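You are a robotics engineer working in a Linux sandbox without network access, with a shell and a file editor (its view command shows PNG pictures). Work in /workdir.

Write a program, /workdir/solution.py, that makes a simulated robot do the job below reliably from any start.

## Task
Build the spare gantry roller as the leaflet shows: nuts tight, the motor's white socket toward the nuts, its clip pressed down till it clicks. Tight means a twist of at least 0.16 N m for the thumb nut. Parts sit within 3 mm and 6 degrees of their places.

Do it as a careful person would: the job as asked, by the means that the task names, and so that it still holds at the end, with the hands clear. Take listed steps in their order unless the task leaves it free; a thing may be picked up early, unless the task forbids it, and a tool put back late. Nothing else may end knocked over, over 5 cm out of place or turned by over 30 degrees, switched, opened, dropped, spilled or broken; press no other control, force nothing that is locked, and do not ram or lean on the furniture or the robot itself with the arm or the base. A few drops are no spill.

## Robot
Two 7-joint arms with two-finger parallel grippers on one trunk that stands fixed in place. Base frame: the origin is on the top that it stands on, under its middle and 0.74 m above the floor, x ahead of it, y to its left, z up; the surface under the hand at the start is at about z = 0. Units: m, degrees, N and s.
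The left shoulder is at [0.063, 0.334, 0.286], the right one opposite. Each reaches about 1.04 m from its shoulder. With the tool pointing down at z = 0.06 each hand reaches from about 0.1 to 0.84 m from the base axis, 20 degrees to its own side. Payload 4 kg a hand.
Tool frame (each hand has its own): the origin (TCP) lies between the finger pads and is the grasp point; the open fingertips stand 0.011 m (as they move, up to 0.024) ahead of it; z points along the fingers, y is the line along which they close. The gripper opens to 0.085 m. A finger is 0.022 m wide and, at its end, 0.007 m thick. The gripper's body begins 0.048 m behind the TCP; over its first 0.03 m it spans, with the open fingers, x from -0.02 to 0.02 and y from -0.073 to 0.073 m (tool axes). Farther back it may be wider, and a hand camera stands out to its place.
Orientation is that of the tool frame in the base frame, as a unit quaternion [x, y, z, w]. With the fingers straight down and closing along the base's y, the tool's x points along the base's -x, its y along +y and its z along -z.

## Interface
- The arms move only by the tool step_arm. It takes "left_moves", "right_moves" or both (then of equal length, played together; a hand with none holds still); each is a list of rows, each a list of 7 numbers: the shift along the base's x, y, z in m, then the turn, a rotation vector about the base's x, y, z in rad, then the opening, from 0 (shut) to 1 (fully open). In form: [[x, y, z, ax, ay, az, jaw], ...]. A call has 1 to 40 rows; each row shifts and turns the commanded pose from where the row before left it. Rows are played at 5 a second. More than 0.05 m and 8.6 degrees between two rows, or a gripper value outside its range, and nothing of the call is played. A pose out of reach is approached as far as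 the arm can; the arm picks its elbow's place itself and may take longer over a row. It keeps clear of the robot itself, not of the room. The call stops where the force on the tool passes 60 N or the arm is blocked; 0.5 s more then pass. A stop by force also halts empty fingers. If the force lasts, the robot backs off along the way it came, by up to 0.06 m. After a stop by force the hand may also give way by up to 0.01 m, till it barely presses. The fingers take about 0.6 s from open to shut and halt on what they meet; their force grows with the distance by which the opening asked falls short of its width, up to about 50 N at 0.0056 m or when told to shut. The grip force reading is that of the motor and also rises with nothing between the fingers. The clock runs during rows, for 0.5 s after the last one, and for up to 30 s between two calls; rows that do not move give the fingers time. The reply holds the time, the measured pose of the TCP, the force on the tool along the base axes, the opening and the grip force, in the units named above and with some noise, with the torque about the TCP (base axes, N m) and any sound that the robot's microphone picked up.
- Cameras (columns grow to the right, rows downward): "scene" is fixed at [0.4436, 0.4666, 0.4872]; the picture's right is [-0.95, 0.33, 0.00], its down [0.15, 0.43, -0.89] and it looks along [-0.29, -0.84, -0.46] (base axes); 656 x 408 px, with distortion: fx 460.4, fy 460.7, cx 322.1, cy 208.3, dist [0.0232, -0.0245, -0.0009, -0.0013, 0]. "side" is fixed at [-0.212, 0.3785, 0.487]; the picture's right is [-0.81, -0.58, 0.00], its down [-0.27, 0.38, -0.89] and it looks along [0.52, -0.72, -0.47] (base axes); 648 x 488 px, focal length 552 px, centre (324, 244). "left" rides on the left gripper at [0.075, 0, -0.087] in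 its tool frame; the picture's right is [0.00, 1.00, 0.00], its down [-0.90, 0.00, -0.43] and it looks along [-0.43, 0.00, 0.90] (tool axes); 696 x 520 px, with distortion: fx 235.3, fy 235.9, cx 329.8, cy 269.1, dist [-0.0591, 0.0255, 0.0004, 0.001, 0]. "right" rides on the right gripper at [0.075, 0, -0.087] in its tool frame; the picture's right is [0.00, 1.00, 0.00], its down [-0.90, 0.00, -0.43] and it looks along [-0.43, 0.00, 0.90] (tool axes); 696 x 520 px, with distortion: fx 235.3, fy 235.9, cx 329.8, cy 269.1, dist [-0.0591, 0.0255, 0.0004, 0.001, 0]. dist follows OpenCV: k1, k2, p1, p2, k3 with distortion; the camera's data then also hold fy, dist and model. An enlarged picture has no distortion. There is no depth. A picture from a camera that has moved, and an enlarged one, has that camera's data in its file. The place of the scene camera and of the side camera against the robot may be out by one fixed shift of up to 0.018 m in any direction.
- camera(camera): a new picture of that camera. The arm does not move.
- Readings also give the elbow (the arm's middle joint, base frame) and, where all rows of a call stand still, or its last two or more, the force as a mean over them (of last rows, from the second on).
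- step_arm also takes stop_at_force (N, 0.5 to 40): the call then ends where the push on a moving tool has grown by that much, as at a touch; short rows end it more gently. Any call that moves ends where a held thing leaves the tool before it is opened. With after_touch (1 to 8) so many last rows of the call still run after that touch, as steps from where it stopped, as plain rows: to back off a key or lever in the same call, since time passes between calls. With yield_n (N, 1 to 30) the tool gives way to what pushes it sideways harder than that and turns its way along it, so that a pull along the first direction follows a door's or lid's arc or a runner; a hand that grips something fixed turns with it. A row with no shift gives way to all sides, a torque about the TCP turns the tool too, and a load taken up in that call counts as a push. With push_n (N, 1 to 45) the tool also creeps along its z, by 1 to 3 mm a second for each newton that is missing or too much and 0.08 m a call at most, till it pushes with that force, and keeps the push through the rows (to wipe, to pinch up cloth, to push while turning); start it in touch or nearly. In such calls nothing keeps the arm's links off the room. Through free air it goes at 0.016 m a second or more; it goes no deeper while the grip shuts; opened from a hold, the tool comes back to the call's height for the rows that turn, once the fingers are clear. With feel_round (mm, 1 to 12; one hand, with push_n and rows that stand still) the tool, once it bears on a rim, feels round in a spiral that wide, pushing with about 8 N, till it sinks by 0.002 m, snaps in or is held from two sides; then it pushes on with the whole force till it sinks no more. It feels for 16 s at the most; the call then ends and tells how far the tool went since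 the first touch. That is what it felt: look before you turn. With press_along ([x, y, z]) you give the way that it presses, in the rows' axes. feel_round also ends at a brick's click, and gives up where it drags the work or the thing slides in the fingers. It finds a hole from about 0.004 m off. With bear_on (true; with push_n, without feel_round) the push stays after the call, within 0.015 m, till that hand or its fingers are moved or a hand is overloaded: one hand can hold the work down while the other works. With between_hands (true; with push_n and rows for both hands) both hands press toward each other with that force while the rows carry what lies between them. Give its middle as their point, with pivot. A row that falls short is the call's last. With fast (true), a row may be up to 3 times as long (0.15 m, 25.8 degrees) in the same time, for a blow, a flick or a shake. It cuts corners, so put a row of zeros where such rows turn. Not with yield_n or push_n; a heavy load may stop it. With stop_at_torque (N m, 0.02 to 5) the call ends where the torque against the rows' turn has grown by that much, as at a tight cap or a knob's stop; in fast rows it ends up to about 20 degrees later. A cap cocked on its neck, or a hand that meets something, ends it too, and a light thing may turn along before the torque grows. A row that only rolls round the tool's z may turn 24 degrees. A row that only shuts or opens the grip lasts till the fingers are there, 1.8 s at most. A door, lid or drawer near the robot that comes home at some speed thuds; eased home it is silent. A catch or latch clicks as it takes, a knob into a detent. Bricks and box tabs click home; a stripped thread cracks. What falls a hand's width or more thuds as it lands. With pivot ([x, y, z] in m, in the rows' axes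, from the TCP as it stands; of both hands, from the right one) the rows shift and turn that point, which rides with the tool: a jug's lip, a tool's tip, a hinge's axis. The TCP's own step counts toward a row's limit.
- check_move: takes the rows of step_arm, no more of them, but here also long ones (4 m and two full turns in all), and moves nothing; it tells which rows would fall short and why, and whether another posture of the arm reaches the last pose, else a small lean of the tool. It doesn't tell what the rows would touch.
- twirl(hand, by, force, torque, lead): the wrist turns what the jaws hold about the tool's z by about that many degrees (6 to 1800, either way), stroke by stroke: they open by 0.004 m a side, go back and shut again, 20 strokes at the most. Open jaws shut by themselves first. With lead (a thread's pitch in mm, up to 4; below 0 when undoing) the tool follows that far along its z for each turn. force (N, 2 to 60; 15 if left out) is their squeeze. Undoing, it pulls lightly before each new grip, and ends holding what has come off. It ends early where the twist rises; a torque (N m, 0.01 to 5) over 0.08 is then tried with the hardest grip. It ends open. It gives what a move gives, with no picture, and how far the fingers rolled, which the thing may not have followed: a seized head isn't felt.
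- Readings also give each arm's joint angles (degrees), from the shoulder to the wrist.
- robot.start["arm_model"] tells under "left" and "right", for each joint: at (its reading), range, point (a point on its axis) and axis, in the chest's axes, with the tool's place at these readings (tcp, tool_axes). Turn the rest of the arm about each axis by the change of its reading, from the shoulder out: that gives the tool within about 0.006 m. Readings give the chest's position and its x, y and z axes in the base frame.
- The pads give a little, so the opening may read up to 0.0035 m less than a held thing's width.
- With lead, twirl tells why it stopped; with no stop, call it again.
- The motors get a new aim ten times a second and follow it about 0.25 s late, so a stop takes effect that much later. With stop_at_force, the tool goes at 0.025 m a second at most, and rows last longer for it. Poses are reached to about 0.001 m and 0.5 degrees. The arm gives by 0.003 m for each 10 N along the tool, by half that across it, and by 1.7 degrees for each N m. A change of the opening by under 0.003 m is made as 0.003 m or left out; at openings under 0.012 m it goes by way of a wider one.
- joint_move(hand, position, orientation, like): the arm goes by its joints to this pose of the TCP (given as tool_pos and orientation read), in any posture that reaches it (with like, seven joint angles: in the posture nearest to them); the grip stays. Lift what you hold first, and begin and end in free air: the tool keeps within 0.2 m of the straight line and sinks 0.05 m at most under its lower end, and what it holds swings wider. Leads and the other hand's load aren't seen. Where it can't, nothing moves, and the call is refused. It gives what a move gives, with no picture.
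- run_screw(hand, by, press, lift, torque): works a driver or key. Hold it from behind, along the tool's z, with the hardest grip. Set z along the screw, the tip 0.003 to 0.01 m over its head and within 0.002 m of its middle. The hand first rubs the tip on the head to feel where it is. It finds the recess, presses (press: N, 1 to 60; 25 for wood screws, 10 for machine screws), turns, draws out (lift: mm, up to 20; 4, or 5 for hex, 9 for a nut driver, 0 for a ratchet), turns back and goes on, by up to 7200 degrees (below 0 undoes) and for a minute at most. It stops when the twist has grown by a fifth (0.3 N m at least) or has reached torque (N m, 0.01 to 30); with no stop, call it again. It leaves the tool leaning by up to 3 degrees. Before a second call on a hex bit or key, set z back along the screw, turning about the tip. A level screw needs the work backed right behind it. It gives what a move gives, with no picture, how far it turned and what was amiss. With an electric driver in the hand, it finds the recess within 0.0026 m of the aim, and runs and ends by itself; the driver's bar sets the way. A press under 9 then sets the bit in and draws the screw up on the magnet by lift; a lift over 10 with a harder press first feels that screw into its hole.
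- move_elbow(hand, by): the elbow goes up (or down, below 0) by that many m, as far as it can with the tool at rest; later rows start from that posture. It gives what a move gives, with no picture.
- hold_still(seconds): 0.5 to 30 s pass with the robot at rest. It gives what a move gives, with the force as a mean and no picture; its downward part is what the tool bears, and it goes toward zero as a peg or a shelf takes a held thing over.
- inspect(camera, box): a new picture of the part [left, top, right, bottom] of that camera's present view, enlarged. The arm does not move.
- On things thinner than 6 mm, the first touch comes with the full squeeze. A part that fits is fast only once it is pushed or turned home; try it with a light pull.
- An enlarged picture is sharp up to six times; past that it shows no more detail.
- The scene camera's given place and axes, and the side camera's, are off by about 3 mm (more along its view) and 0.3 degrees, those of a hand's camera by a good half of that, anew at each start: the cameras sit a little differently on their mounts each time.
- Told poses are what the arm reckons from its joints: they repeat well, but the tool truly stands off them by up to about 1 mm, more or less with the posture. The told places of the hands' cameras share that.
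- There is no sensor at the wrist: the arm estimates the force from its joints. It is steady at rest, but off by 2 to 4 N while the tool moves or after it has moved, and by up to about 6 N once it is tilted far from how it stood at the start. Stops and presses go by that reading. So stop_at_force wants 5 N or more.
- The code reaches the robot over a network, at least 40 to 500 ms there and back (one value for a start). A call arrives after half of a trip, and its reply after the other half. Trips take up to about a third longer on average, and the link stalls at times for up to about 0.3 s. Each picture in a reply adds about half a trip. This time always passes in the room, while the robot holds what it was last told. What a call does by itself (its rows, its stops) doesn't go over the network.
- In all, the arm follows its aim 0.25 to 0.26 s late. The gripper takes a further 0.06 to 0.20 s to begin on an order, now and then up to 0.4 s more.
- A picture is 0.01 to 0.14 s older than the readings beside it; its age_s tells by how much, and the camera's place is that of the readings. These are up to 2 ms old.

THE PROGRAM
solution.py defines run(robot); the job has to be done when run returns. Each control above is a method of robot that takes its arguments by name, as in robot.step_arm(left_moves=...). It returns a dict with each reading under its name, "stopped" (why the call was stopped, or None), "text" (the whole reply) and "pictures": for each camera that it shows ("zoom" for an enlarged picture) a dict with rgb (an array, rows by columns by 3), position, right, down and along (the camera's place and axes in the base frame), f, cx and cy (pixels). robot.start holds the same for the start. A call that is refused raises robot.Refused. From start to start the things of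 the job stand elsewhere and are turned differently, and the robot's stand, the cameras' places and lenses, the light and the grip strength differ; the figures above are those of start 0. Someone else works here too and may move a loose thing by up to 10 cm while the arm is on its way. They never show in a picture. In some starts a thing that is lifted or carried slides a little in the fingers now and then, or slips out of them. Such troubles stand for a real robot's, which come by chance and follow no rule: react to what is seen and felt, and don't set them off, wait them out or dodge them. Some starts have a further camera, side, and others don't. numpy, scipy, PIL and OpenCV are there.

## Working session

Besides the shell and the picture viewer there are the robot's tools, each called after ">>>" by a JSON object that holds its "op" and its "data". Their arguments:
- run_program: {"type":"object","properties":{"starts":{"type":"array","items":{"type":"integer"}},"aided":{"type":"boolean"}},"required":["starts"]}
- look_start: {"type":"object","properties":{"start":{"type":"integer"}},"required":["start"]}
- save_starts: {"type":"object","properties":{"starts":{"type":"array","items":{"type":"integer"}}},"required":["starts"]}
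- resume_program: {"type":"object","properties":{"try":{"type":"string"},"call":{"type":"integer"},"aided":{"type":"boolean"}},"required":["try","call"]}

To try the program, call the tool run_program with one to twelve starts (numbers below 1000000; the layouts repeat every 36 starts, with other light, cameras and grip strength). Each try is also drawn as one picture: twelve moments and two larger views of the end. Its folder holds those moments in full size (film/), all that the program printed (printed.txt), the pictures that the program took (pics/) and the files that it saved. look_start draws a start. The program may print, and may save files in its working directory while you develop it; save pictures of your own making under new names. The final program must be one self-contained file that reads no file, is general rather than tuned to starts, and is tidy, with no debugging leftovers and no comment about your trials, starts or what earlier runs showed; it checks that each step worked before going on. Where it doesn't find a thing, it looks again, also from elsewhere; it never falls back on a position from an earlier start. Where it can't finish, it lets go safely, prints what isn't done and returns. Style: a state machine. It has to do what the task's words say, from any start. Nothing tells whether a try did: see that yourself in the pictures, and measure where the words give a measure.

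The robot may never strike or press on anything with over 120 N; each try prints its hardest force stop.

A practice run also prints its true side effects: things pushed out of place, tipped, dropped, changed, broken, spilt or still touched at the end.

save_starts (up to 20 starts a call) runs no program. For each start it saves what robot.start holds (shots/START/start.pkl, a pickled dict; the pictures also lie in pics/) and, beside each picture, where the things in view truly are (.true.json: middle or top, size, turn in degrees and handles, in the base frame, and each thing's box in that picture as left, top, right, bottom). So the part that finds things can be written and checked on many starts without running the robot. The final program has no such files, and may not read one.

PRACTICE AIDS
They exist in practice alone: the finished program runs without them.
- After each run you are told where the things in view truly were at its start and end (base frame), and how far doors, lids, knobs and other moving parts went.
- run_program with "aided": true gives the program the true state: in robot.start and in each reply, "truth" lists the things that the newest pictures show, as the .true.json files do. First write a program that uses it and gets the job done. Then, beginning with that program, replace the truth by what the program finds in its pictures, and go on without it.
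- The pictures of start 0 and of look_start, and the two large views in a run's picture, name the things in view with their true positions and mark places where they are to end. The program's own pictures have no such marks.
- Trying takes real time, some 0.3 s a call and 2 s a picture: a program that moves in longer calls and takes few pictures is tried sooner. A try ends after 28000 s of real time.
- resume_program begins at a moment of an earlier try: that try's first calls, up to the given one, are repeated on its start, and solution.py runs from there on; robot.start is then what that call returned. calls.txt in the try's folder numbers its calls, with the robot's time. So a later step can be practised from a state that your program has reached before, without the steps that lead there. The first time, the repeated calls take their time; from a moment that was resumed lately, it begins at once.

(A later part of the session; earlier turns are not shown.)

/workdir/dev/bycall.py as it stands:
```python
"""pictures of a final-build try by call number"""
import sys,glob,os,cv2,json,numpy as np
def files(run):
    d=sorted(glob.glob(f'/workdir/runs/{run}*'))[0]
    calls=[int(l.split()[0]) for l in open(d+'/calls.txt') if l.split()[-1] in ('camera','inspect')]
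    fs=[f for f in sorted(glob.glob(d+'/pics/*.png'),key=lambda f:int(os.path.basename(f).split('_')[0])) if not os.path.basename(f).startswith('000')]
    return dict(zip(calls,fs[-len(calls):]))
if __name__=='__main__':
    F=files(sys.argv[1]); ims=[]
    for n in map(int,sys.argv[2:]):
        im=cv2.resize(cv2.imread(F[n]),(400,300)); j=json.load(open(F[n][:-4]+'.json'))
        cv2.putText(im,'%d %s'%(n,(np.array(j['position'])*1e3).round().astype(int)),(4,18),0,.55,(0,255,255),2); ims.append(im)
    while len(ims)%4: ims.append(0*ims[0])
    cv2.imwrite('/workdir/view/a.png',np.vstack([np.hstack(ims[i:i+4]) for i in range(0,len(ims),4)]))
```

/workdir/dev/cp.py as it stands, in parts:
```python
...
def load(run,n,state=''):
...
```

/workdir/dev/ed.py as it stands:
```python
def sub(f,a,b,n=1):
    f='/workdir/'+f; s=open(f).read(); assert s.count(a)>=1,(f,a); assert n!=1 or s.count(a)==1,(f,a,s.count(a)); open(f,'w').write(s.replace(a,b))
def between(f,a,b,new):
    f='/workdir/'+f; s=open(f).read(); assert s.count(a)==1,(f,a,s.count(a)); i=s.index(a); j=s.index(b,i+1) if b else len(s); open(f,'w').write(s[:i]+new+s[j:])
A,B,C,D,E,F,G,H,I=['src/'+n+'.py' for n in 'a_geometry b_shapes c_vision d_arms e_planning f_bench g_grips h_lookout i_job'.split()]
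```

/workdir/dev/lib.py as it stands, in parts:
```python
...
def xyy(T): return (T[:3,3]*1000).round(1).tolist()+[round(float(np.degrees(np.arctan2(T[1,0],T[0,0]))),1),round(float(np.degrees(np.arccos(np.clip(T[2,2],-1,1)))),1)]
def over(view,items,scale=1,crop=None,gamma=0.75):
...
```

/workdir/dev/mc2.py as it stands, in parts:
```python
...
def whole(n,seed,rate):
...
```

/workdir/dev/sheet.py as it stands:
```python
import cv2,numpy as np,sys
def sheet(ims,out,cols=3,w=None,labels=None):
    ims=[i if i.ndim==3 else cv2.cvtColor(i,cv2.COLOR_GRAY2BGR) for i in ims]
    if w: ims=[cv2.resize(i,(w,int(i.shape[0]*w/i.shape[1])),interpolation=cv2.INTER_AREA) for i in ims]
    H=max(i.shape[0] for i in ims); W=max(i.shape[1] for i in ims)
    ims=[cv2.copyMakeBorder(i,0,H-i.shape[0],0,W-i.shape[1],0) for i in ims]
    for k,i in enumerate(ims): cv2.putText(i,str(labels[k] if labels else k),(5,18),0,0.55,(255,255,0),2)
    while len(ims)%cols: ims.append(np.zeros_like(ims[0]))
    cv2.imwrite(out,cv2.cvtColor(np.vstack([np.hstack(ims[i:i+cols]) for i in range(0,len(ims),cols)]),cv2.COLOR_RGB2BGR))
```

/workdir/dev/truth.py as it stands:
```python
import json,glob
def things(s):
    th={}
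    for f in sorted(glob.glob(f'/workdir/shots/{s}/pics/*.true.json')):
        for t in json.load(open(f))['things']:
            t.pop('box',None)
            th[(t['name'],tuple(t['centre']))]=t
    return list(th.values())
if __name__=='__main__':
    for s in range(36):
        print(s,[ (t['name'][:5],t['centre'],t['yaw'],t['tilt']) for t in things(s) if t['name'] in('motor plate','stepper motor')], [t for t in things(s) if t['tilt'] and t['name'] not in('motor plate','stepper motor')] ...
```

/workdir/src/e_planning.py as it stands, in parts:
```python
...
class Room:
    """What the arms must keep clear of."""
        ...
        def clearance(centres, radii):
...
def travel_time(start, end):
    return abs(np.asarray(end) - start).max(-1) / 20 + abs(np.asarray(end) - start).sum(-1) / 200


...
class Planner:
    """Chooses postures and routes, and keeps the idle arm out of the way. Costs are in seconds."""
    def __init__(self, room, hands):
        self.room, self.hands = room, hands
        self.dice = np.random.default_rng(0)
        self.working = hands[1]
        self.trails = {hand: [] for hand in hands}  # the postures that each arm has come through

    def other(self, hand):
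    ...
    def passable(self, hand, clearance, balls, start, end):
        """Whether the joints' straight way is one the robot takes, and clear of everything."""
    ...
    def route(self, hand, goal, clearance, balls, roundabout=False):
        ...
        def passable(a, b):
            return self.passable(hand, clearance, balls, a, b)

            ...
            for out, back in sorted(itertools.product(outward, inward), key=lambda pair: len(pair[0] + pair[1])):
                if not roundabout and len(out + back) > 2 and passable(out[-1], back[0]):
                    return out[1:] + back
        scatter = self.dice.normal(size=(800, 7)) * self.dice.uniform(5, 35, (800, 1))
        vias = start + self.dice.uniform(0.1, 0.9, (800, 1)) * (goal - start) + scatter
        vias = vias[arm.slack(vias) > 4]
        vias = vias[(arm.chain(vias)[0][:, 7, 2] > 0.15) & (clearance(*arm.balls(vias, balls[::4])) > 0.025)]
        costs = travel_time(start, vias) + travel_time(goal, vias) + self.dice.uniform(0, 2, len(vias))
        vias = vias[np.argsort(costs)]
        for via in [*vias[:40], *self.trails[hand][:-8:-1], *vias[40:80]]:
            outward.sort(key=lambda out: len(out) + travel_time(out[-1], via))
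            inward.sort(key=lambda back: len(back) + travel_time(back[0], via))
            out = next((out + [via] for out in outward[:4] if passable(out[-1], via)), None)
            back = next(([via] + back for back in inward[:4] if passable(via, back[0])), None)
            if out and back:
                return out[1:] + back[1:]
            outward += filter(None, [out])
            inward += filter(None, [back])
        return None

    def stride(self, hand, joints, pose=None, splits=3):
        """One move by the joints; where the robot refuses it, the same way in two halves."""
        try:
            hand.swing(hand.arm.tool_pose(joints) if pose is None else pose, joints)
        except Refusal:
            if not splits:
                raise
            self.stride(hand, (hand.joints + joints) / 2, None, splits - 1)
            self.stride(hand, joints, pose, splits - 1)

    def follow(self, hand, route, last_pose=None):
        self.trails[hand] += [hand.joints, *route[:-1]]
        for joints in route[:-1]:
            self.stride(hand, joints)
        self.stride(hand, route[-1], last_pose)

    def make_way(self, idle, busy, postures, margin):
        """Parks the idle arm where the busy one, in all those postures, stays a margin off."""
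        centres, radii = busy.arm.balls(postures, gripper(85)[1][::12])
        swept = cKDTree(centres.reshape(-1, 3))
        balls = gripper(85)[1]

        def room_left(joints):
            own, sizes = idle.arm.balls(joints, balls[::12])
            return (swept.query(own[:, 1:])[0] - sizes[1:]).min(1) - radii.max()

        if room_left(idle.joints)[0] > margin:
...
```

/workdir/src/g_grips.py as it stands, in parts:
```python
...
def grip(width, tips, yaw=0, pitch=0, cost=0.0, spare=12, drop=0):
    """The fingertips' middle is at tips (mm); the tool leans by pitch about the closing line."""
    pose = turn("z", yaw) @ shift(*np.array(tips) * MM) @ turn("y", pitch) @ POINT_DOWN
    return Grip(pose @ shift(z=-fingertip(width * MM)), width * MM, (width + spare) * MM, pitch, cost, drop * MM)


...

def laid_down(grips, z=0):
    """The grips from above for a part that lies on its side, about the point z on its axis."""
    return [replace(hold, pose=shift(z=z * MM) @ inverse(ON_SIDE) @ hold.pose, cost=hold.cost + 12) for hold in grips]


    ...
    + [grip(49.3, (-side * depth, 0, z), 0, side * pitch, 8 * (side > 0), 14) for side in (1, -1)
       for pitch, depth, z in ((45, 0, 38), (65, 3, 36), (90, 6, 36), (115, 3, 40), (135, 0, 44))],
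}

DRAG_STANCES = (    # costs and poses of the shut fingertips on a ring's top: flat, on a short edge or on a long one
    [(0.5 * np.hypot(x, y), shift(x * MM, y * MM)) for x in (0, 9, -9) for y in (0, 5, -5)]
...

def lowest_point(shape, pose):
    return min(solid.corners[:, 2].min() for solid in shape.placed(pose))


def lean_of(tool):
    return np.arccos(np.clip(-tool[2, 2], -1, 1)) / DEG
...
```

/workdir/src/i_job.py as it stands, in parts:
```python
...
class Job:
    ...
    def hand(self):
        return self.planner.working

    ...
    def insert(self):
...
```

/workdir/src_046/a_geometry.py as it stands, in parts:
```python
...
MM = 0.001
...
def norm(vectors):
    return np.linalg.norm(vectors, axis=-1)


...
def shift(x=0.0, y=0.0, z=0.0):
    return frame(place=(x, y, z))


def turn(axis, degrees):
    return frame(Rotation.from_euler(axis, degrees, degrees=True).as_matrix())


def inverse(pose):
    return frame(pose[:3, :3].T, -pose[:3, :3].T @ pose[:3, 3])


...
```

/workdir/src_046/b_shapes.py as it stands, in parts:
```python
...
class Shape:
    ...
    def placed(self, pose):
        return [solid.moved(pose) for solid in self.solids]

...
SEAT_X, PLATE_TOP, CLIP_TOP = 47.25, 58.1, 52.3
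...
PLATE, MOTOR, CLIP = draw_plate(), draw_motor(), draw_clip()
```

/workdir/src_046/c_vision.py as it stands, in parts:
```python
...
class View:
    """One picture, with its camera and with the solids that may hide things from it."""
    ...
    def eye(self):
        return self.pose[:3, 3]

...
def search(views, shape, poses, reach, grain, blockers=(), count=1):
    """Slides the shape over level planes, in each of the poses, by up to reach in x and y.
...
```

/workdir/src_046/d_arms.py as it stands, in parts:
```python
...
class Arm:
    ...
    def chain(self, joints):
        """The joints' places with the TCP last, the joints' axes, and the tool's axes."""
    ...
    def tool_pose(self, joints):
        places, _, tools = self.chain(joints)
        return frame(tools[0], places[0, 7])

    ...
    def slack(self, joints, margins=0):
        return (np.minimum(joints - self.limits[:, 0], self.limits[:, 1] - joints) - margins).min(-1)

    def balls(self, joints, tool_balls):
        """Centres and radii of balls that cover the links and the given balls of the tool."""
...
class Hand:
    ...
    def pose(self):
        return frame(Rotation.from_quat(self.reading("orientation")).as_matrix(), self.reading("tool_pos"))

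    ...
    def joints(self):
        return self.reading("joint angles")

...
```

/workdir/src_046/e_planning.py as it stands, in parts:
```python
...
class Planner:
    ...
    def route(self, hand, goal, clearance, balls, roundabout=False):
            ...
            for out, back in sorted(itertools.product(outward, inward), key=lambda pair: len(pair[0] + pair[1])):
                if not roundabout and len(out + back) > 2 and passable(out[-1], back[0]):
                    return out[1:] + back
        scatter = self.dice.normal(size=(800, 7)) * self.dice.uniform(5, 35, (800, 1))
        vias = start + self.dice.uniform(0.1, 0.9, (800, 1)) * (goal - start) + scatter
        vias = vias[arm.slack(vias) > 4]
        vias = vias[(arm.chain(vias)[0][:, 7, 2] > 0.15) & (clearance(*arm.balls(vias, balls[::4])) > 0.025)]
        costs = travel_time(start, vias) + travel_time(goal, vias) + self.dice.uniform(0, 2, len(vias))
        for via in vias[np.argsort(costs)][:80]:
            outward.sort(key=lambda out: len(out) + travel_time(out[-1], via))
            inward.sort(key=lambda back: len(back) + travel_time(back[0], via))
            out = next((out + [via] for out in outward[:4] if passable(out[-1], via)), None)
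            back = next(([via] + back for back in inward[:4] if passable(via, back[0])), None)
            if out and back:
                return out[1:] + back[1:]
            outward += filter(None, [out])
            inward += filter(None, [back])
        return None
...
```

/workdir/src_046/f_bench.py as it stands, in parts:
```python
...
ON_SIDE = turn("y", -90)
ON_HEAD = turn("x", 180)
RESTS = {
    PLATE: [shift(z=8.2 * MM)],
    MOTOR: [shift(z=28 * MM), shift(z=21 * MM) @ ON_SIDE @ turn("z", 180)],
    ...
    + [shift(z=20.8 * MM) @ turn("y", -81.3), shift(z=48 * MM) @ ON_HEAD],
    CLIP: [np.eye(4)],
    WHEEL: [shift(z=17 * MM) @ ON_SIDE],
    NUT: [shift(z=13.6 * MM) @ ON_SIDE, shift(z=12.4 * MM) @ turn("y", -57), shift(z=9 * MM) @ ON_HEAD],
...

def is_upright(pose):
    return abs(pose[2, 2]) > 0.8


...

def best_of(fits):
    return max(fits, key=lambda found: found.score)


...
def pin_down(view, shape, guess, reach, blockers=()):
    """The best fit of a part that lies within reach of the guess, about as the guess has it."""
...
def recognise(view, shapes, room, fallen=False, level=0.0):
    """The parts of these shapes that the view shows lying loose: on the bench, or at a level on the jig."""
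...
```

```bash
cd /workdir && cat src/h_lookout.py; grep -n "^CLIP" -A12 src/b_shapes.py | cut -c1-130
```

```text
# ---------------------------------------------------------------- looking with the hands' cameras

class Lookout:
    """Takes the cameras to where they are needed, and keeps the room's list of parts up to date."""

    def __init__(self, planner):
        self.room, self.planner, self.hands = planner.room, planner, planner.hands
        self.stations = []

    def picture(self, hand, points=None, window=None):
        idle = self.planner.other(hand)
        window = window if points is None else hand.window(points)
        return hand.picture(window, self.room.tall_things() + idle.arm.solids(idle.joints))

    def close_look(self, hand, shape, pose, margin):
        corners = np.vstack([solid.corners for solid in shape.placed(pose)])
        return self.picture(hand, (corners[:, None] + margin * STAR).reshape(-1, 3))

    def take_up(self, hand, gap=FULL_GAP):
        """Makes the hand the working one."""
        self.planner.working = hand
        if not hand.calibrated:
            self.calibrate(hand)
        if abs(hand.gap - gap) > 0.003:
            hand.set_gap(gap)

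    def calibrate(self, hand):
        """Finds how the hand's camera really sits, from looks at the board with only the wrist turned."""
        room, arm, sightings = self.room, hand.arm, []
        corners = carry(room.jig, raised(rectangle(-0.092, 0.096, -0.095, 0.095), 0.012))
        blockers = room.seated_things() + BASE.placed(room.jig)
        bearing = np.arctan2(*(room.jig[:3, 3] - arm.shoulder)[1::-1]) / DEG
        options = []
        for x, lean, yaw in itertools.product((0, -0.02), (0, 8, -8, -16), range(0, 360, 30)):
            above = room.jig @ shift(x) @ turn("z", bearing) @ turn("y", lean) @ shift(z=0.2)
            options.append((abs(lean) + 100 * abs(x), hand, above @ turn("z", yaw) @ POINT_DOWN))
        posture = self.planner.quickest(options)[1].joints
        for roll in np.sign(posture[6] or 1) * np.array([115, 0, -115, -60, 60]):
            joints = np.r_[posture[:6], roll]
            tool = arm.tool_pose(joints)
            if room.gauge()(*arm.balls(joints, WRIST_BALLS))[0] < 0.01:
                continue
            self.planner.travel(hand, Reach(tool, tool, joints, 0))
            hand.settle()
            view = self.picture(hand, corners)
            guess = search([view], JIG, [room.jig], 0.025, 1.5 * MM, room.seated_things())[0][1]
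            found = fit([view], BOARD, guess, leeway(5, 5, 1.5, 2), (4, 2.5, 1.5, 1, 0.6), blockers)
            if found.support > 0.5:
                sightings.append((view.pose, inverse(view.pose) @ found.pose))
            if len(sightings) == 3:
                break
        else:
            raise Trouble(f"the {hand.name} camera does not make out the jig")

        def misfit(values):
            mount, jig = nudged(np.eye(4), values[:6]), nudged(room.jig, values[6:])
            errors = [step_between(jig, told @ mount @ seen) / leeway(0.2, 0.4, 0.12, 0.1) for told, seen in sightings]
            return np.concatenate([*errors, values / np.r_[leeway(2, 3, 0.2, 0.2), leeway(30, 1, 0.4, 5)]])

        values = least_squares(misfit, np.zeros(12), x_scale=MM).x
        hand.camera, hand.calibrated = hand.camera @ nudged(np.eye(4), values[:6]), True
        room.jig = nudged(room.jig, values[6:] * (1, 1, 0, 0, 0, 1))

    def bench_cells(self, spacing):
        cells = carry(self.room.jig, grid(*WORK_AREA, spacing)).reshape(-1, 3)
        return cells[distance_to(self.room.tall_things() + self.room.walls, cells + (0, 0, 0.005), 0.02) > 0.005]

    def station(self, cells, weights, height):
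        """The hand and the reach from which the camera shows most of the weighted cells."""
        options, tall = [], self.room.tall_things()
        for place in carry(self.room.jig, grid((-0.2, -0.42), (0.21, 0.43), 0.1)).reshape(-1, 3):
            for yaw in range(0, 360, 45):
                pose = shift(*place[:2], height) @ turn("z", yaw) @ POINT_DOWN
                view = self.hands[0].viewpoint(pose)
                view.blockers = [solid.moved(pose) for solid in gripper(85)[0][4:7] + gripper(85)[0][-4:]]
                repeats = sum(norm(view.eye - eye) < 0.08 for eye in self.stations[-6:])
                options.append((weights[overlooks(view, cells, tall)].sum() / (1 + repeats), pose))
        most = max(gain for gain, _ in options)
        return self.planner.quickest([(40 * (1 - gain / most) + self.planner.change_cost(hand), hand, pose)
                                      for gain, pose in options for hand in self.hands], tries=30)

    def look_around(self, cells, weights, shapes, height=0.35, fallen=False):
        """Looks for parts from one more place, lowers the weights of the cells seen, and gives the views."""
        hand, reach = self.station(cells, weights, height)
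        self.take_up(hand)
        self.planner.travel(hand, reach)
        whole = self.picture(hand)
        learn_bench(whole, self.room.jig)
        hand.first_view.bench = whole.bench
        self.stations.append(whole.eye)
        half = whole.size / 6
        middles = np.stack(np.meshgrid(*np.linspace(half, whole.size - half, 13).T), -1).reshape(-1, 2)
        covers = (abs(whole.project(cells) - middles[:, None]) < 0.85 * half).all(2) & overlooks(whole, cells)
        least_gain, views = 0.3 * (covers @ weights).max(), [whole]
        plate_on = any(part.seated and part.shape is PLATE for part in self.room.parts)
        while len(views) < 5 and (covers @ weights).max() > least_gain:
            best = (covers @ weights).argmax()
            view = self.picture(hand, window=np.r_[middles[best] - half, middles[best] + half])
            self.room.parts = [part for part in self.room.parts if not (fallen and is_gone(view, part, self.room))]
            for level in [0, 0.014, PLATE_TOP * MM][:1 + fallen * (1 + plate_on)]:
                for part in recognise(view, shapes, self.room, fallen, level):
                    self.room.parts = merged(self.room.parts, part)
            weights[covers[best]] *= 0.1
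            self.room.clutter = thinned(self.room.clutter, view)
            view.tones.clear()
            views.append(view)
        return views

    def locate(self, hand, part):
        """A loose part's fit from close by; it may lie higher than was thought, or lean."""
        view = self.close_look(hand, part.shape, part.pose, 0.012)
        blockers = self.room.small_things(part)
        found = pin_down(view, part.shape, part.pose, 0.008, blockers)
        if found.support < 0.65 or lowest_point(part.shape, part.pose) > 0.004:
            other = loose_fit(view, part.shape, found.pose, blockers, (-13, -5, 0, 5, 12), 18)
            if other.score > found.score + 0.05 and lowest_point(part.shape, other.pose) > -2 * MM:
                found = other
        if part.shape in ROUND:
            found.pose = despun(found.pose, part.pose)
        return found

    def in_fingers(self, hand, shape, in_hand):
        """The held part's fit in the tool's frame; it may have slid or turned between the pads."""
        view = self.close_look(hand, shape, hand.pose @ in_hand, 0.008)
        view.pose, view.blockers = hand.camera, hand.solids(np.eye(4))
        play = np.array([4 * MM, 0.2 * MM, 4 * MM, 0.6 * DEG, 8 * DEG, (6 if shape is NUT else 0.4) * DEG])
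        spins = [turn("z", yaw) for yaw in (headings(NUT, np.eye(4), 9) if shape is NUT else [0])]
        slides = [shift(x * MM, 0, z * MM) @ shift(z=0.015) @ turn("y", lean) @ shift(z=-0.015)
                  for x, z, lean in itertools.product((-3.5, 0, 3.5), (-2, 1, 6), (-8, 0, 8))]

        def merit(found):
            change = step_between(in_hand, found.pose)
            return found.score - norm(np.r_[change[:3] / MM, change[4] / DEG]) / 70

        rough = [fit([view], shape, slide @ in_hand @ spin, play, (2.5, 1.5, 1))
                 for slide, spin in zip(slides, itertools.cycle(spins))]
        starts = [in_hand] + [found.pose for found in sorted(rough, key=merit)[-3:]]
        fine = [fit([view], shape, start @ spin, play, (1.2, 0.8, 0.6, 0.4)) for start in starts for spin in spins]
        found = max(fine, key=merit)
        if shape in ROUND:
            found.pose = despun(found.pose, in_hand)
        return found

    def jig_from(self, hand, held):
        """The jig's pose as the hand's camera has it from here, by the base or by the plate on it."""
        plate = next((part for part in self.room.parts if part.seated and part.shape is PLATE), None)
        shape, offset = (BASE, np.eye(4)) if plate is None else (PLATE, shift(z=PLATE_TOP * MM))
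        others = [solid for part in self.room.parts if part.seated and part is not plate for solid in part.solids()]
        guess = self.room.jig @ offset
        view = self.close_look(hand, shape, guess, 0.004)
        found = fit([view], shape, guess, leeway(2, 1.5, 0.6, 0.6), (2.5, 1.5, 1, 0.6, 0.4), others + held)
        return found.pose @ inverse(offset) if found.support > 0.4 else self.room.jig

    def shows_seated(self, hand, part, seat):
        view, blockers = self.close_look(hand, part.shape, seat, 0.01), self.room.small_things(part)
        starts = [(seat, 0.003)] + [(shift(*offset * MM) @ seat, 0.001) for offset in circle(2, count=6)]
        fits = (pin_down(view, part.shape, start, reach, blockers) for start, reach in starts)
        bounds = leeway(4, 4, 3, 360 if part.shape in ROUND else 6)
        return any(found.score > 0.5 and (abs(step_between(seat, found.pose)) < bounds).all() for found in fits)

    def on_bolt(self, hand, nut, seat):
        """How far over its seat the nut shows on the bolt, or None."""
        view, blockers = self.close_look(hand, NUT, seat, 0.015), self.room.small_things(nut)
        found = best_of(pin_down(view, NUT, shift(z=rise * MM) @ seat, 0.002, blockers) for rise in range(0, 10, 2))
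        return (found.pose - seat)[2, 3] if found.score > 0.5 and norm((found.pose - seat)[:2, 3]) < 0.004 else None

    def caught(self, hand, part, seat):
        """The pose of a part that has caught on its way down to the seat and leans there, or None."""
        view, blockers = self.close_look(hand, part.shape, seat, 0.025), self.room.small_things(part)
        rises = np.arange(0.002, BOLT_TIP * MM + 0.006 - lowest_point(part.shape, seat), 0.008)
        leans = np.vstack([circle(8, count=5), circle(20, count=8)]) * DEG
        rough = best_of(fit([view], part.shape, nudged(seat, np.r_[0, 0, rise, lean, 0]), leeway(8, 5, 10, 8),
                            (6, 4, 2.5, 1.5), blockers) for rise in rises for lean in leans)
        found = loose_fit(view, part.shape, rough.pose, blockers, (0,), 4)
        return found.pose if found.score > 0.55 else None

    def on_seat(self, hand, part, seat):
        """Whether a picture shows the part sitting on the seat: from here, or else from other sides."""
        for _ in range(2):
            if self.shows_seated(hand, part, seat):
                return True
            poses = [shift(*seat[:2, 3], 0.17) @ turn("z", yaw) @ POINT_DOWN for yaw in range(0, 360, 30)]
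            options = [(0, hand, pose) for pose in poses if pose[:3, 0] @ hand.pose[:3, 0] < 0.3]
            self.planner.travel(*self.planner.quickest(options))
            hand.settle()
        return self.shows_seated(hand, part, seat)
```

```bash
cd /workdir && grep -n "def clip_shape\|CLIP = \|CLIP_TOP" src/b_shapes.py; sed -n '/^def clip/,/^$/p' src/b_shapes.py; sed -n '/^def merged/,/^$/p' src/f_bench.py; cat dev/lib.py | head -40; cat dev/motors.py | head -30
```

```text
113:SEAT_X, PLATE_TOP, CLIP_TOP = 47.25, 58.1, 52.3
271:    outer, inner, top, under, half = 24.65, 21.72, CLIP_TOP, 48.7, 9.82
294:PLATE, MOTOR, CLIP = draw_plate(), draw_motor(), draw_clip()
def merged(parts, new):
    """The list with the new sighting, unless a better one has its place. Things may lie on the seated plate."""
    rivals = [part for part in parts if overlap(part, new) and not (part.seated and part.shape is PLATE)]
    if any(part.seated or part.score >= new.score for part in rivals):
        return parts
    return [part for part in parts if part not in rivals] + [new]
"""loads src/*.py into one namespace for offline work"""
import glob, pickle, sys, time
sys.path.insert(0,'/workdir/dev')
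for _f in sorted(glob.glob('/workdir/'+__import__('os').environ.get('SRC','src')+'/[a-z]_*.py')):
    exec(compile(open(_f).read(),_f,'exec'))
from sheet import sheet
from truth import things
np.set_printoptions(precision=4, suppress=True, linewidth=200)
def start(s): return pickle.load(open(f'/workdir/shots/{s}/start.pkl','rb'))
def xyy(T): return (T[:3,3]*1000).round(1).tolist()+[round(float(np.degrees(np.arctan2(T[1,0],T[0,0]))),1),round(float(np.degrees(np.arccos(np.clip(T[2,2],-1,1)))),1)]
def over(view,items,scale=1,crop=None,gamma=0.75):
    im=cv2.resize((255*(view.rgb/255)**gamma).astype(np.uint8),None,fx=scale,fy=scale,interpolation=cv2.INTER_CUBIC)
    allp=[]
    for it in items:
        shape,pose=it[:2]; P,T,w=shape.edges(pose,view.eye,view.blockers+list(it[2] if len(it)>2 else []))
        uv=view.project(carry(pose,P))*scale; allp.append(uv)
        for (u,v),k in zip(uv,w):
            if 0<=u<im.shape[1] and 0<=v<im.shape[0]: im[int(v),int(u)]=(0,255,0) if k>.9 else (255,0,255); im[int(v),max(int(u)-1,0)]=im[int(v),int(u)]
    if crop is not None:
        uv=np.vstack(allp); a=np.maximum(uv.min(0)-crop,0).astype(int); b=(uv.max(0)+crop).astype(int); im=im[a[1]:b[1],a[0]:b[0]].copy()
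    return im
def wire(view,solids,im=None,col=(0,255,0),scale=1):
    if im is None: im=cv2.resize((255*(view.rgb/255)**0.75).astype(np.uint8),None,fx=scale,fy=scale)
    for s in solids:
        C=s.corners; on=abs(C@s.planes[:,:3].T+s.planes[:,3])<2e-5
        for i in range(len(C)):
            for j in range(i):
                if (on[i]&on[j]).sum()>=2:
                    P=C[i]+np.linspace(0,1,30)[:,None]*(C[j]-C[i]); P=P[(P-view.eye)@view.pose[:3,2]>0.02]
                    if len(P)>1: cv2.polylines(im,[np.clip(view.project(P)*scale,-5e3,5e3).astype(np.int32)],False,col,1)
    return im
"""close-ups of the motor at locate, from the dev runs"""
from replay import *
import re
def cases(pattern):
    for d in sorted(glob.glob('/workdir/runs/'+pattern)):
        if not os.path.exists(d+'/dump.pkl'): continue
        L=open(d+'/log.txt').read().split('\n'); ns=[int(L[i-1].split()[0][1:]) for i,l in enumerate(L) if l.startswith('locate motor') and 'sup0.' in l and float(re.search(r'sup([\d.]+)',l).group(1))>.55]
        if ns:
            r=Run(os.path.basename(d))
            for n in ns[:2]:
                room=r.room(n); v=r.view(n); fs=[f for f in r.d['fits'] if n in f[0] and f[1]=='motor']
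                f=max(fs,key=lambda f:f[4]*(.4+.6*f[5])); part=min((p for p in room.parts if p.shape is MOTOR),key=lambda p:norm((p.pose-f[3])[:3,3]))
                yield os.path.basename(d),n,v,f[3],room.small_things(part)
```

```bash
cd /workdir && cp -r src src_047 && python - <<'E'
import sys; sys.path.insert(0,'/workdir/dev')
from ed import *
sub(F,'''ON_HEAD = turn("x", 180)
''','''ON_HEAD = turn("x", 180)
ON_LEG = turn("x", 90)
''')
sub(F,'''    CLIP: [np.eye(4)],
''','''    CLIP: [np.eye(4), shift(z=24.65 * MM) @ ON_LEG, shift(z=CLIP_TOP * MM) @ ON_HEAD],
''')
sub(F,'''def best_of(fits):''','''def lookalikes(shape, pose):
    """The poses that are easily taken for this one: a clip that stands tall may be any way up."""
    if shape is not CLIP or abs(pose[2, 0]) > 0.5:
        return [pose]
    middle = shift(z=CLIP_TOP * MM / 2)
    rolled = [pose @ middle @ turn("x", roll) @ inverse(middle) for roll in (0, 90, 180, 270)]
    return [shift(z=lowest_point(shape, pose) - lowest_point(shape, other)) @ other for other in rolled]


def best_of(fits):''')
sub(G,'''def lowest_point(shape, pose):
    return min(solid.corners[:, 2].min() for solid in shape.placed(pose))


''','')
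sub(F,'''def is_upright(pose):''','''def lowest_point(shape, pose):
    return min(solid.corners[:, 2].min() for solid in shape.placed(pose))


def is_upright(pose):''')
sub(H,'''        found = pin_down(view, part.shape, part.pose, 0.008, blockers)
        if found.support < 0.65''','''        found = best_of(pin_down(view, part.shape, pose, 0.008, blockers) for pose in lookalikes(part.shape, part.pose))
        if found.support < 0.65''')
sub(G,'''def laid_down(grips, z=0):
    """The grips from above for a part that lies on its side, about the point z on its axis."""
    return [replace(hold, pose=shift(z=z * MM) @ inverse(ON_SIDE) @ hold.pose, cost=hold.cost + 12) for hold in grips]
''','''def laid_down(grips, z=0, way=ON_SIDE):
    """The grips from above for a part that lies this way, about the point z on its axis."""
    return [replace(hold, pose=shift(z=z * MM) @ inverse(way) @ hold.pose, cost=hold.cost + 12) for hold in grips]
''')
sub(G,'''(115, 3, 40), (135, 0, 44))],
''','''(115, 3, 40), (135, 0, 44))]
    + [grip(49.3, (0, 0, 40), 0, pitch, 12, 14) for pitch in (135, -135, 180)]
    + laid_down([grip(CLIP_TOP, (0, 0, 16), 0, pitch, spare=14) for pitch in (45, -45, 0)], CLIP_TOP / 2, ON_LEG),
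''')
E
cat >> dev/bycall.py <<'E'
def view_of(run,n,lib):
    f=files(run)[n]; j=json.load(open(f[:-4]+'.json')); j['rgb']=cv2.imread(f)[:,:,::-1].copy(); v=lib.View(j)
    edge=np.vstack([v.rgb[:12].reshape(-1,3),v.rgb[-12:].reshape(-1,3)]); return v
E
sed -n '/^class View/,/def project/p' src/c_vision.py; sed -n '/    def picture/,/^$/p' src/d_arms.py; cat runs/047_start3430/pics/$(ls runs/047_start3430/pics | grep json | sort -n | tail -1) | tr -d ' \n' | cut -c1-400
```

```text
class View:
    """One picture, with its camera and with the solids that may hide things from it."""

    def __init__(self, picture, bench=None, blockers=()):
        self.rgb = picture["rgb"]
        axes = np.array([picture[name] for name in ("right", "down", "along")]).T
        self.pose = frame(Rotation.from_matrix(axes).as_matrix(), picture["position"])
        self.focal = np.array([picture["f"], picture.get("fy", picture["f"])])
        self.centre = np.array([picture["cx"], picture["cy"]])
        self.lens = np.array(picture.get("dist", np.zeros(5)), float)
        self.size = np.array(self.rgb.shape[1::-1])
        self.bench = bench_tint(self.rgb) if bench is None else bench
        self.blockers = list(blockers)
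        self.tones = {}

    @property
    def eye(self):
        return self.pose[:3, 3]

    def project(self, points):
    def picture(self, window=None, blockers=()):
        if window is None:
            picture = self.link.call("camera", camera=self.name)["pictures"][self.name]
        else:
            corners = [int(round(value)) for value in window]
            picture = self.link.call("inspect", camera=self.name, box=corners)["pictures"]["zoom"]
        view = View(picture, self.first_view.bench, [*self.solids(), *blockers])
        view.pose = nudged(view.pose, self.offset) @ inverse(CAMERA) @ self.camera
        return view
{"position":[0.3492,0.0704,0.138],"right":[0.0005,-1.0,-0.003],"down":[-0.3364,-0.003,0.9417],"along":[-0.9417,0.0006,-0.3364],"f":991.6,"cx":339.1,"cy":652.1,"age_s":0.034}
```

```bash
cd /workdir && cat > /tmp/t.py <<'E'
import sys; sys.path.insert(0,'/workdir/dev')
import lib; from lib import *
from bycall import view_of
ims=[]; bench=view_of('047_start3430',447,lib).bench
for n in (450,476,512,542):
    v=view_of('047_start3430',n,lib); v.bench=bench
    ray=v.pose[:3,:3]@np.r_[(v.size/2-v.centre)/v.focal,1]; mid=v.eye+ray*(0.026-v.eye[2])/ray[2]
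    hits=search([v],CLIP,[shift(*mid[:2])@turn('z',y) for y in range(0,360,12)],0.02,2*MM)
    t=time.time(); fits=[pin_down(v,CLIP,p,0.008) for p in lookalikes(CLIP,hits[0][1])]
    print(n,[(round(f.score,2),round(f.support,2),f.pose[2,:3].round(1).tolist()) for f in fits],'%.1fs'%(time.time()-t))
    ims.append(cv2.resize(over(v,[(CLIP,best_of(fits).pose)]),(400,300)))
# recognition from above
room=Room(); room.jig=shift(.28,-.13)
for n in (447,454,457,458,461,462,463,466,467,468,471,472,473):
    v=view_of('047_start3430',n,lib); v.bench=bench
    t=time.time(); ps=recognise(v,[CLIP],room,True)
    print(n,[(round(p.score,2),xyy(p.pose)[:3],p.pose[2,:3].round(1).tolist()) for p in ps],'%.1fs'%(time.time()-t))
cv2.imwrite('/workdir/view/a.png',np.hstack(ims)[:,:,::-1])
E
python /tmp/t.py 2>&1 | tail -20 | cut -c1-220
```

```text
450 [(np.float64(0.68), np.float64(0.68), [0.0, -0.0, 1.0]), (np.float64(0.75), np.float64(0.79), [0.0, 1.0, 0.0]), (np.float64(0.38), np.float64(0.42), [-0.0, -0.0, -1.0]), (np.float64(0.88), np.float64(0.88), [0.0, -1.
476 [(np.float64(0.68), np.float64(0.68), [-0.0, -0.0, 1.0]), (np.float64(0.79), np.float64(0.83), [-0.0, 1.0, -0.0]), (np.float64(0.28), np.float64(0.33), [0.0, -0.0, -1.0]), (np.float64(0.94), np.float64(0.94), [-0.0, 
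512 [(np.float64(0.64), np.float64(0.64), [0.0, -0.0, 1.0]), (np.float64(0.77), np.float64(0.77), [-0.0, 1.0, 0.0]), (np.float64(0.33), np.float64(0.47), [-0.0, 0.0, -1.0]), (np.float64(0.87), np.float64(0.87), [-0.0, -1
542 [(np.float64(0.4), np.float64(0.43), [0.0, 0.0, 1.0]), (np.float64(0.91), np.float64(0.91), [0.0, 1.0, -0.0]), (np.float64(0.39), np.float64(0.48), [0.0, -0.0, -1.0]), (np.float64(0.68), np.float64(0.73), [0.0, -1.0,
447 [(np.float64(0.91), [372.3, 39.7, 28.5], [-0.0, 1.0, 0.0])] 0.6s
454 [(np.float64(0.85), [369.8, 40.3, 27.8], [-0.0, 1.0, 0.0])] 0.6s
457 [(np.float64(0.73), [370.1, 38.5, 26.6], [0.0, 1.0, 0.0])] 0.9s
458 [] 0.5s
461 [(np.float64(0.58), [361.8, 16.0, 0.7], [0.0, 0.0, 1.0])] 0.9s
462 [] 0.8s
463 [(np.float64(0.84), [369.8, 40.1, 26.9], [-0.0, 1.0, 0.0])] 0.7s
466 [] 0.5s
467 [(np.float64(0.72), [371.1, 39.8, 25.8], [0.0, 1.0, -0.0])] 1.0s
468 [] 0.4s
471 [] 1.1s
472 [] 1.0s
473 [] 0.7s
```

View /workdir/view/a.png

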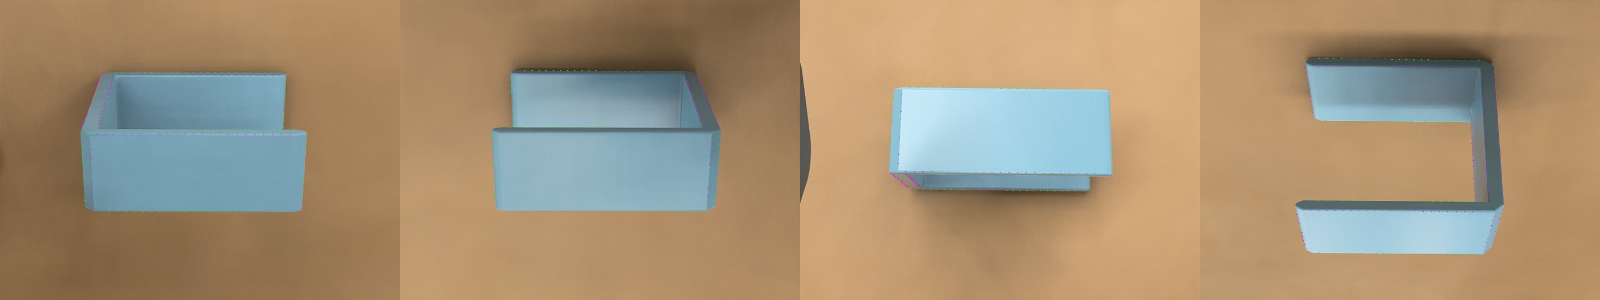

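```bash
cd /workdir; awk '$2>700 && $2<930' runs/047_start3392/calls.txt | grep -v step_arm | awk '{printf "%s:%s:%s ", $1, int($2), substr($4,1,4)}'; echo; cat > /tmp/dbg.py <<'E'
import sys; sys.path.insert(0,'/workdir/dev')
from mc2 import *
import mc2, lib, mc
_s=mc.setup; mc2.setup=lambda n,rng: _s(n,rng,0)
P=lambda *a: print(*a,file=sys.stderr)
orig=Planner.route; cnt=[0]; I=lambda x: np.round(x).astype(int).tolist()
def route(self,hand,goal,clearance,balls,roundabout=False):
    t=time.time(); r=orig(self,hand,goal,clearance,balls,roundabout)
    if r is None:
        cnt[0]+=1
        if cnt[0] in (1,4):
            arm=hand.arm; qs=np.linspace(hand.joints,goal,10); c,rad=arm.balls(qs,balls)
            P(hand.link.robot.state,hand.name,I(hand.joints),I(goal),'%.1fs'%(time.time()-t))
            P(' free',I(clearance(c,rad)*1e3)); P(' tcp',I(arm.chain(qs)[0][:,7]*1e3))
    elif cnt[0] and abs(goal[0])>110 or abs(hand.joints[0])>110: P('OK',I(hand.joints),I(np.array(r)))
    return r
Planner.route=route
for seed in sys.argv[2:]: cnt[0]=0; P(whole(int(sys.argv[1]),int(seed),0)[:100],cnt)
E
export OMP_NUM_THREADS=1 OPENBLAS_NUM_THREADS=1; (python /tmp/dbg.py 8 1 > /tmp/a.txt 2>&1 &); python /tmp/dbg.py 8 2 > /tmp/b.txt 2>&1; sleep 20; cat /tmp/a.txt /tmp/b.txt | sed 's/, /,/g' | cut -c1-260 | head -30
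```

```text
304:725:insp 306:737:join 307:770:join 308:804:join 309:806:join 310:809:join 311:812:join 312:815:join 313:817:join 314:818:insp 321:847:join 322:849:join 323:851:join 324:854:join 325:857:join 326:859:join 327:862:join 328:862:insp 332:875:join 333:875:insp 337:886:join 338:886:insp 339:887:insp 
approach right [59,-6,71,110,-52,26,-45] [-156,41,-38,138,2,47,145] 3.0s
 free [37,37,24,-28,-60,-67,-78,-66,-31,16]
 tcp [[605,-342,455],[572,-433,387],[513,-520,309],[427,-586,231],[324,-616,165],[226,-607,115],[151,-569,86],[105,-518,78],[86,-471,86],[81,-437,103]]
approach right [59,-6,71,110,-52,26,-45] [-156,41,-38,138,2,47,-35] 2.4s
 free [37,37,19,-40,-73,-78,-78,-66,-31,16]
 tcp [[605,-342,455],[572,-433,387],[513,-520,309],[427,-586,231],[324,-616,165],[226,-607,115],[151,-569,86],[105,-518,78],[86,-471,86],[81,-437,103]]
ok aside-nut aside-clip [0]
```

```bash
cd /workdir && python - <<'E'
import sys; sys.path.insert(0,'/workdir/dev')
from ed import *
sub(E,'''        self.trails = {hand: [] for hand in hands}  # the postures that each arm has come through
''','')
sub(E,'''        vias = vias[np.argsort(costs)]
        for via in [*vias[:40], *self.trails[hand][:-8:-1], *vias[40:80]]:
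''','''        for via in vias[np.argsort(costs)][:80]:
''')
sub(E,'''        self.trails[hand] += [hand.joints, *route[:-1]]
''','')
sub(E,'''            inward += filter(None, [back])
        return None
''','''            inward += filter(None, [back])
        return self.explore(hand, outward, [back[::-1] for back in inward], clearance, balls)

    def explore(self, hand, outward, backward, clearance, balls):
        """Grows the ways from the start and from the goal toward random postures until two meet; a route or None."""
        def grown(ways, target):
            way = min(ways, key=lambda way: norm((way[-1] - target) * (3, 3, 2, 2, 1, 1, 0.3)))
            for step in np.linspace(way[-1], target, int(abs(target - way[-1]).max() / 25) + 2)[1:]:
                centres, radii = hand.arm.balls(step, balls)
                if (hand.arm.slack(step) < 4 or centres[..., 2].min() < 0.08 or clearance(centres, radii)[0] < 0.015
                        or not self.passable(hand, clearance, balls, way[-1], step)):
                    break
                way = way + [step]
                ways.append(way)
            return way

        ends = np.array([outward[0][0], backward[0][0]])
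        for count, target in enumerate(self.dice.uniform(ends.min(0) - 50, ends.max(0) + 50, (500, 7))):
            meeting = grown(outward if count % 2 else backward, target)[-1]
            out, back = grown(outward, meeting), grown(backward, meeting)
            if np.allclose(out[-1], back[-1]):
                route, rest = out[:1], out[1:] + back[-2::-1]
                while rest:
                    leap = next((index for index in range(len(rest) - 1, 0, -1)
                                 if self.passable(hand, clearance, balls, route[-1], rest[index])), 0)
                    route, rest = route + [rest[leap]], rest[leap + 1:]
                return route[1:]
        return None
''')
E
cat > /tmp/dbg.py <<'E'
import sys; sys.path.insert(0,'/workdir/dev')
from mc2 import *
import mc2, lib, mc
_s=mc.setup; mc2.setup=lambda n,rng: _s(n,rng,float(sys.argv[1]))
P=lambda *a: print(*a,file=sys.stderr)
orig=Planner.explore; I=lambda x: np.round(x).astype(int).tolist()
def explore(self,hand,outward,backward,clearance,balls):
    goal=backward[0][0]; t=time.time(); r=orig(self,hand,outward,backward,clearance,balls)
    P(hand.link.robot.state,hand.name,I(hand.joints),I(goal),'%.1fs'%(time.time()-t),r and (len(r),round(sum(travel_time(a,b) for a,b in zip([hand.joints]+r,r))),[I(hand.arm.tool_pose(q)[:3,3]*100) for q in r]))
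    return r
Planner.explore=explore
for a in sys.argv[3:]: n,seed=map(int,a.split(':')); P(a,whole(n,seed,float(sys.argv[2]))[:150])
E
export OMP_NUM_THREADS=1 OPENBLAS_NUM_THREADS=1; (python /tmp/dbg.py 0 0 8:1 8:2 8:3 > /tmp/a.txt 2>&1 &); python /tmp/dbg.py 0.15 0.05 20:12 18:12 > /tmp/b.txt 2>&1; sleep 30; cat /tmp/a.txt /tmp/b.txt | sed 's/, /,/g' | cut -c1-260 | head -30
```

```text
approach right [59,-6,71,110,-52,26,-45] [-156,41,-38,138,2,47,145] 0.8s (3,21,[[21,-53,17],[-3,-48,17],[8,-44,10]])
8:1 ok aside-nut aside-clip
8:2 ok aside-nut aside-clip
bring right [-158,39,-40,137,0,51,145] [-28,38,-14,126,-40,50,155] 0.3s (4,12,[[3,-46,15],[30,-42,29],[30,-40,23],[33,-22,10]])
8:3 ok aside-nut aside-clip
bring right [154,56,-67,133,23,62,-63] [88,46,-2,100,62,56,44] 0.8s (4,12,[[-26,-28,18],[4,-13,23],[31,-20,13],[28,15,10]])
20:12 ok aside-nut*2 aside-clip
approach left [69,-39,7,80,-18,43,-39] [82,40,0,87,0,53,-17] 3.1s None
approach left [69,-39,7,80,-18,43,-39] [82,40,0,87,0,53,-17] 3.2s None
approach left [69,-39,7,80,-18,43,-39] [82,40,0,87,0,53,-17] 3.2s None
approach left [69,-39,7,80,-18,43,-39] [82,40,0,87,0,53,-47] 3.1s None
18:12 ok drop-plate drop-nut <approach: no clear route for the left arm> ARMS approach -15 ARMS pick -16 aside-nut*3
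```

```bash
cd /workdir && ls && cmp solution.py final_046.py && echo same && awk 'length>120' src/*.py | head; wc -l src/*.py; diff -r src src_047 | wc -l; cat build.sh; cat dev/sweep.sh
```

```text
__pycache__
build.sh
dev
final_044.py
final_046.py
pics
resume.sh
runs
shots
solution.py
src
src_031
src_036
src_037
src_040
src_046
src_047
src_ctx10
src_ctx6
src_ctx8
src_ctx9
start0
view
same
   163 src/a_geometry.py
   294 src/b_shapes.py
   242 src/c_vision.py
   286 src/d_arms.py
   310 src/e_planning.py
   299 src/f_bench.py
   279 src/g_grips.py
   188 src/h_lookout.py
   463 src/i_job.py
  2524 total
84
#!/bin/bash
cd /workdir
if [ "$1" = final ]; then cat src/[a-z]_*.py > solution.py; else cat src/[a-z]_*.py dev/hooks.py $1 > solution.py; fi
python -m py_compile solution.py && wc -l solution.py
#!/bin/bash
# dev/sweep.sh SEED RATE : mock on all layouts, prints failures and warnings only
cd /workdir; export OMP_NUM_THREADS=1 OPENBLAS_NUM_THREADS=1
python dev/mc2.py $1 $2 $(seq 0 2 35) > /tmp/mcA.txt 2>&1 &
python dev/mc2.py $1 $2 $(seq 1 2 35) > /tmp/mcB.txt 2>&1; wait
cat /tmp/mcA.txt /tmp/mcB.txt | grep -c " ok "
cat /tmp/mcA.txt /tmp/mcB.txt | grep -E "FAIL|ARMS|LIMIT|<" | cut -c1-250 | head -20
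```

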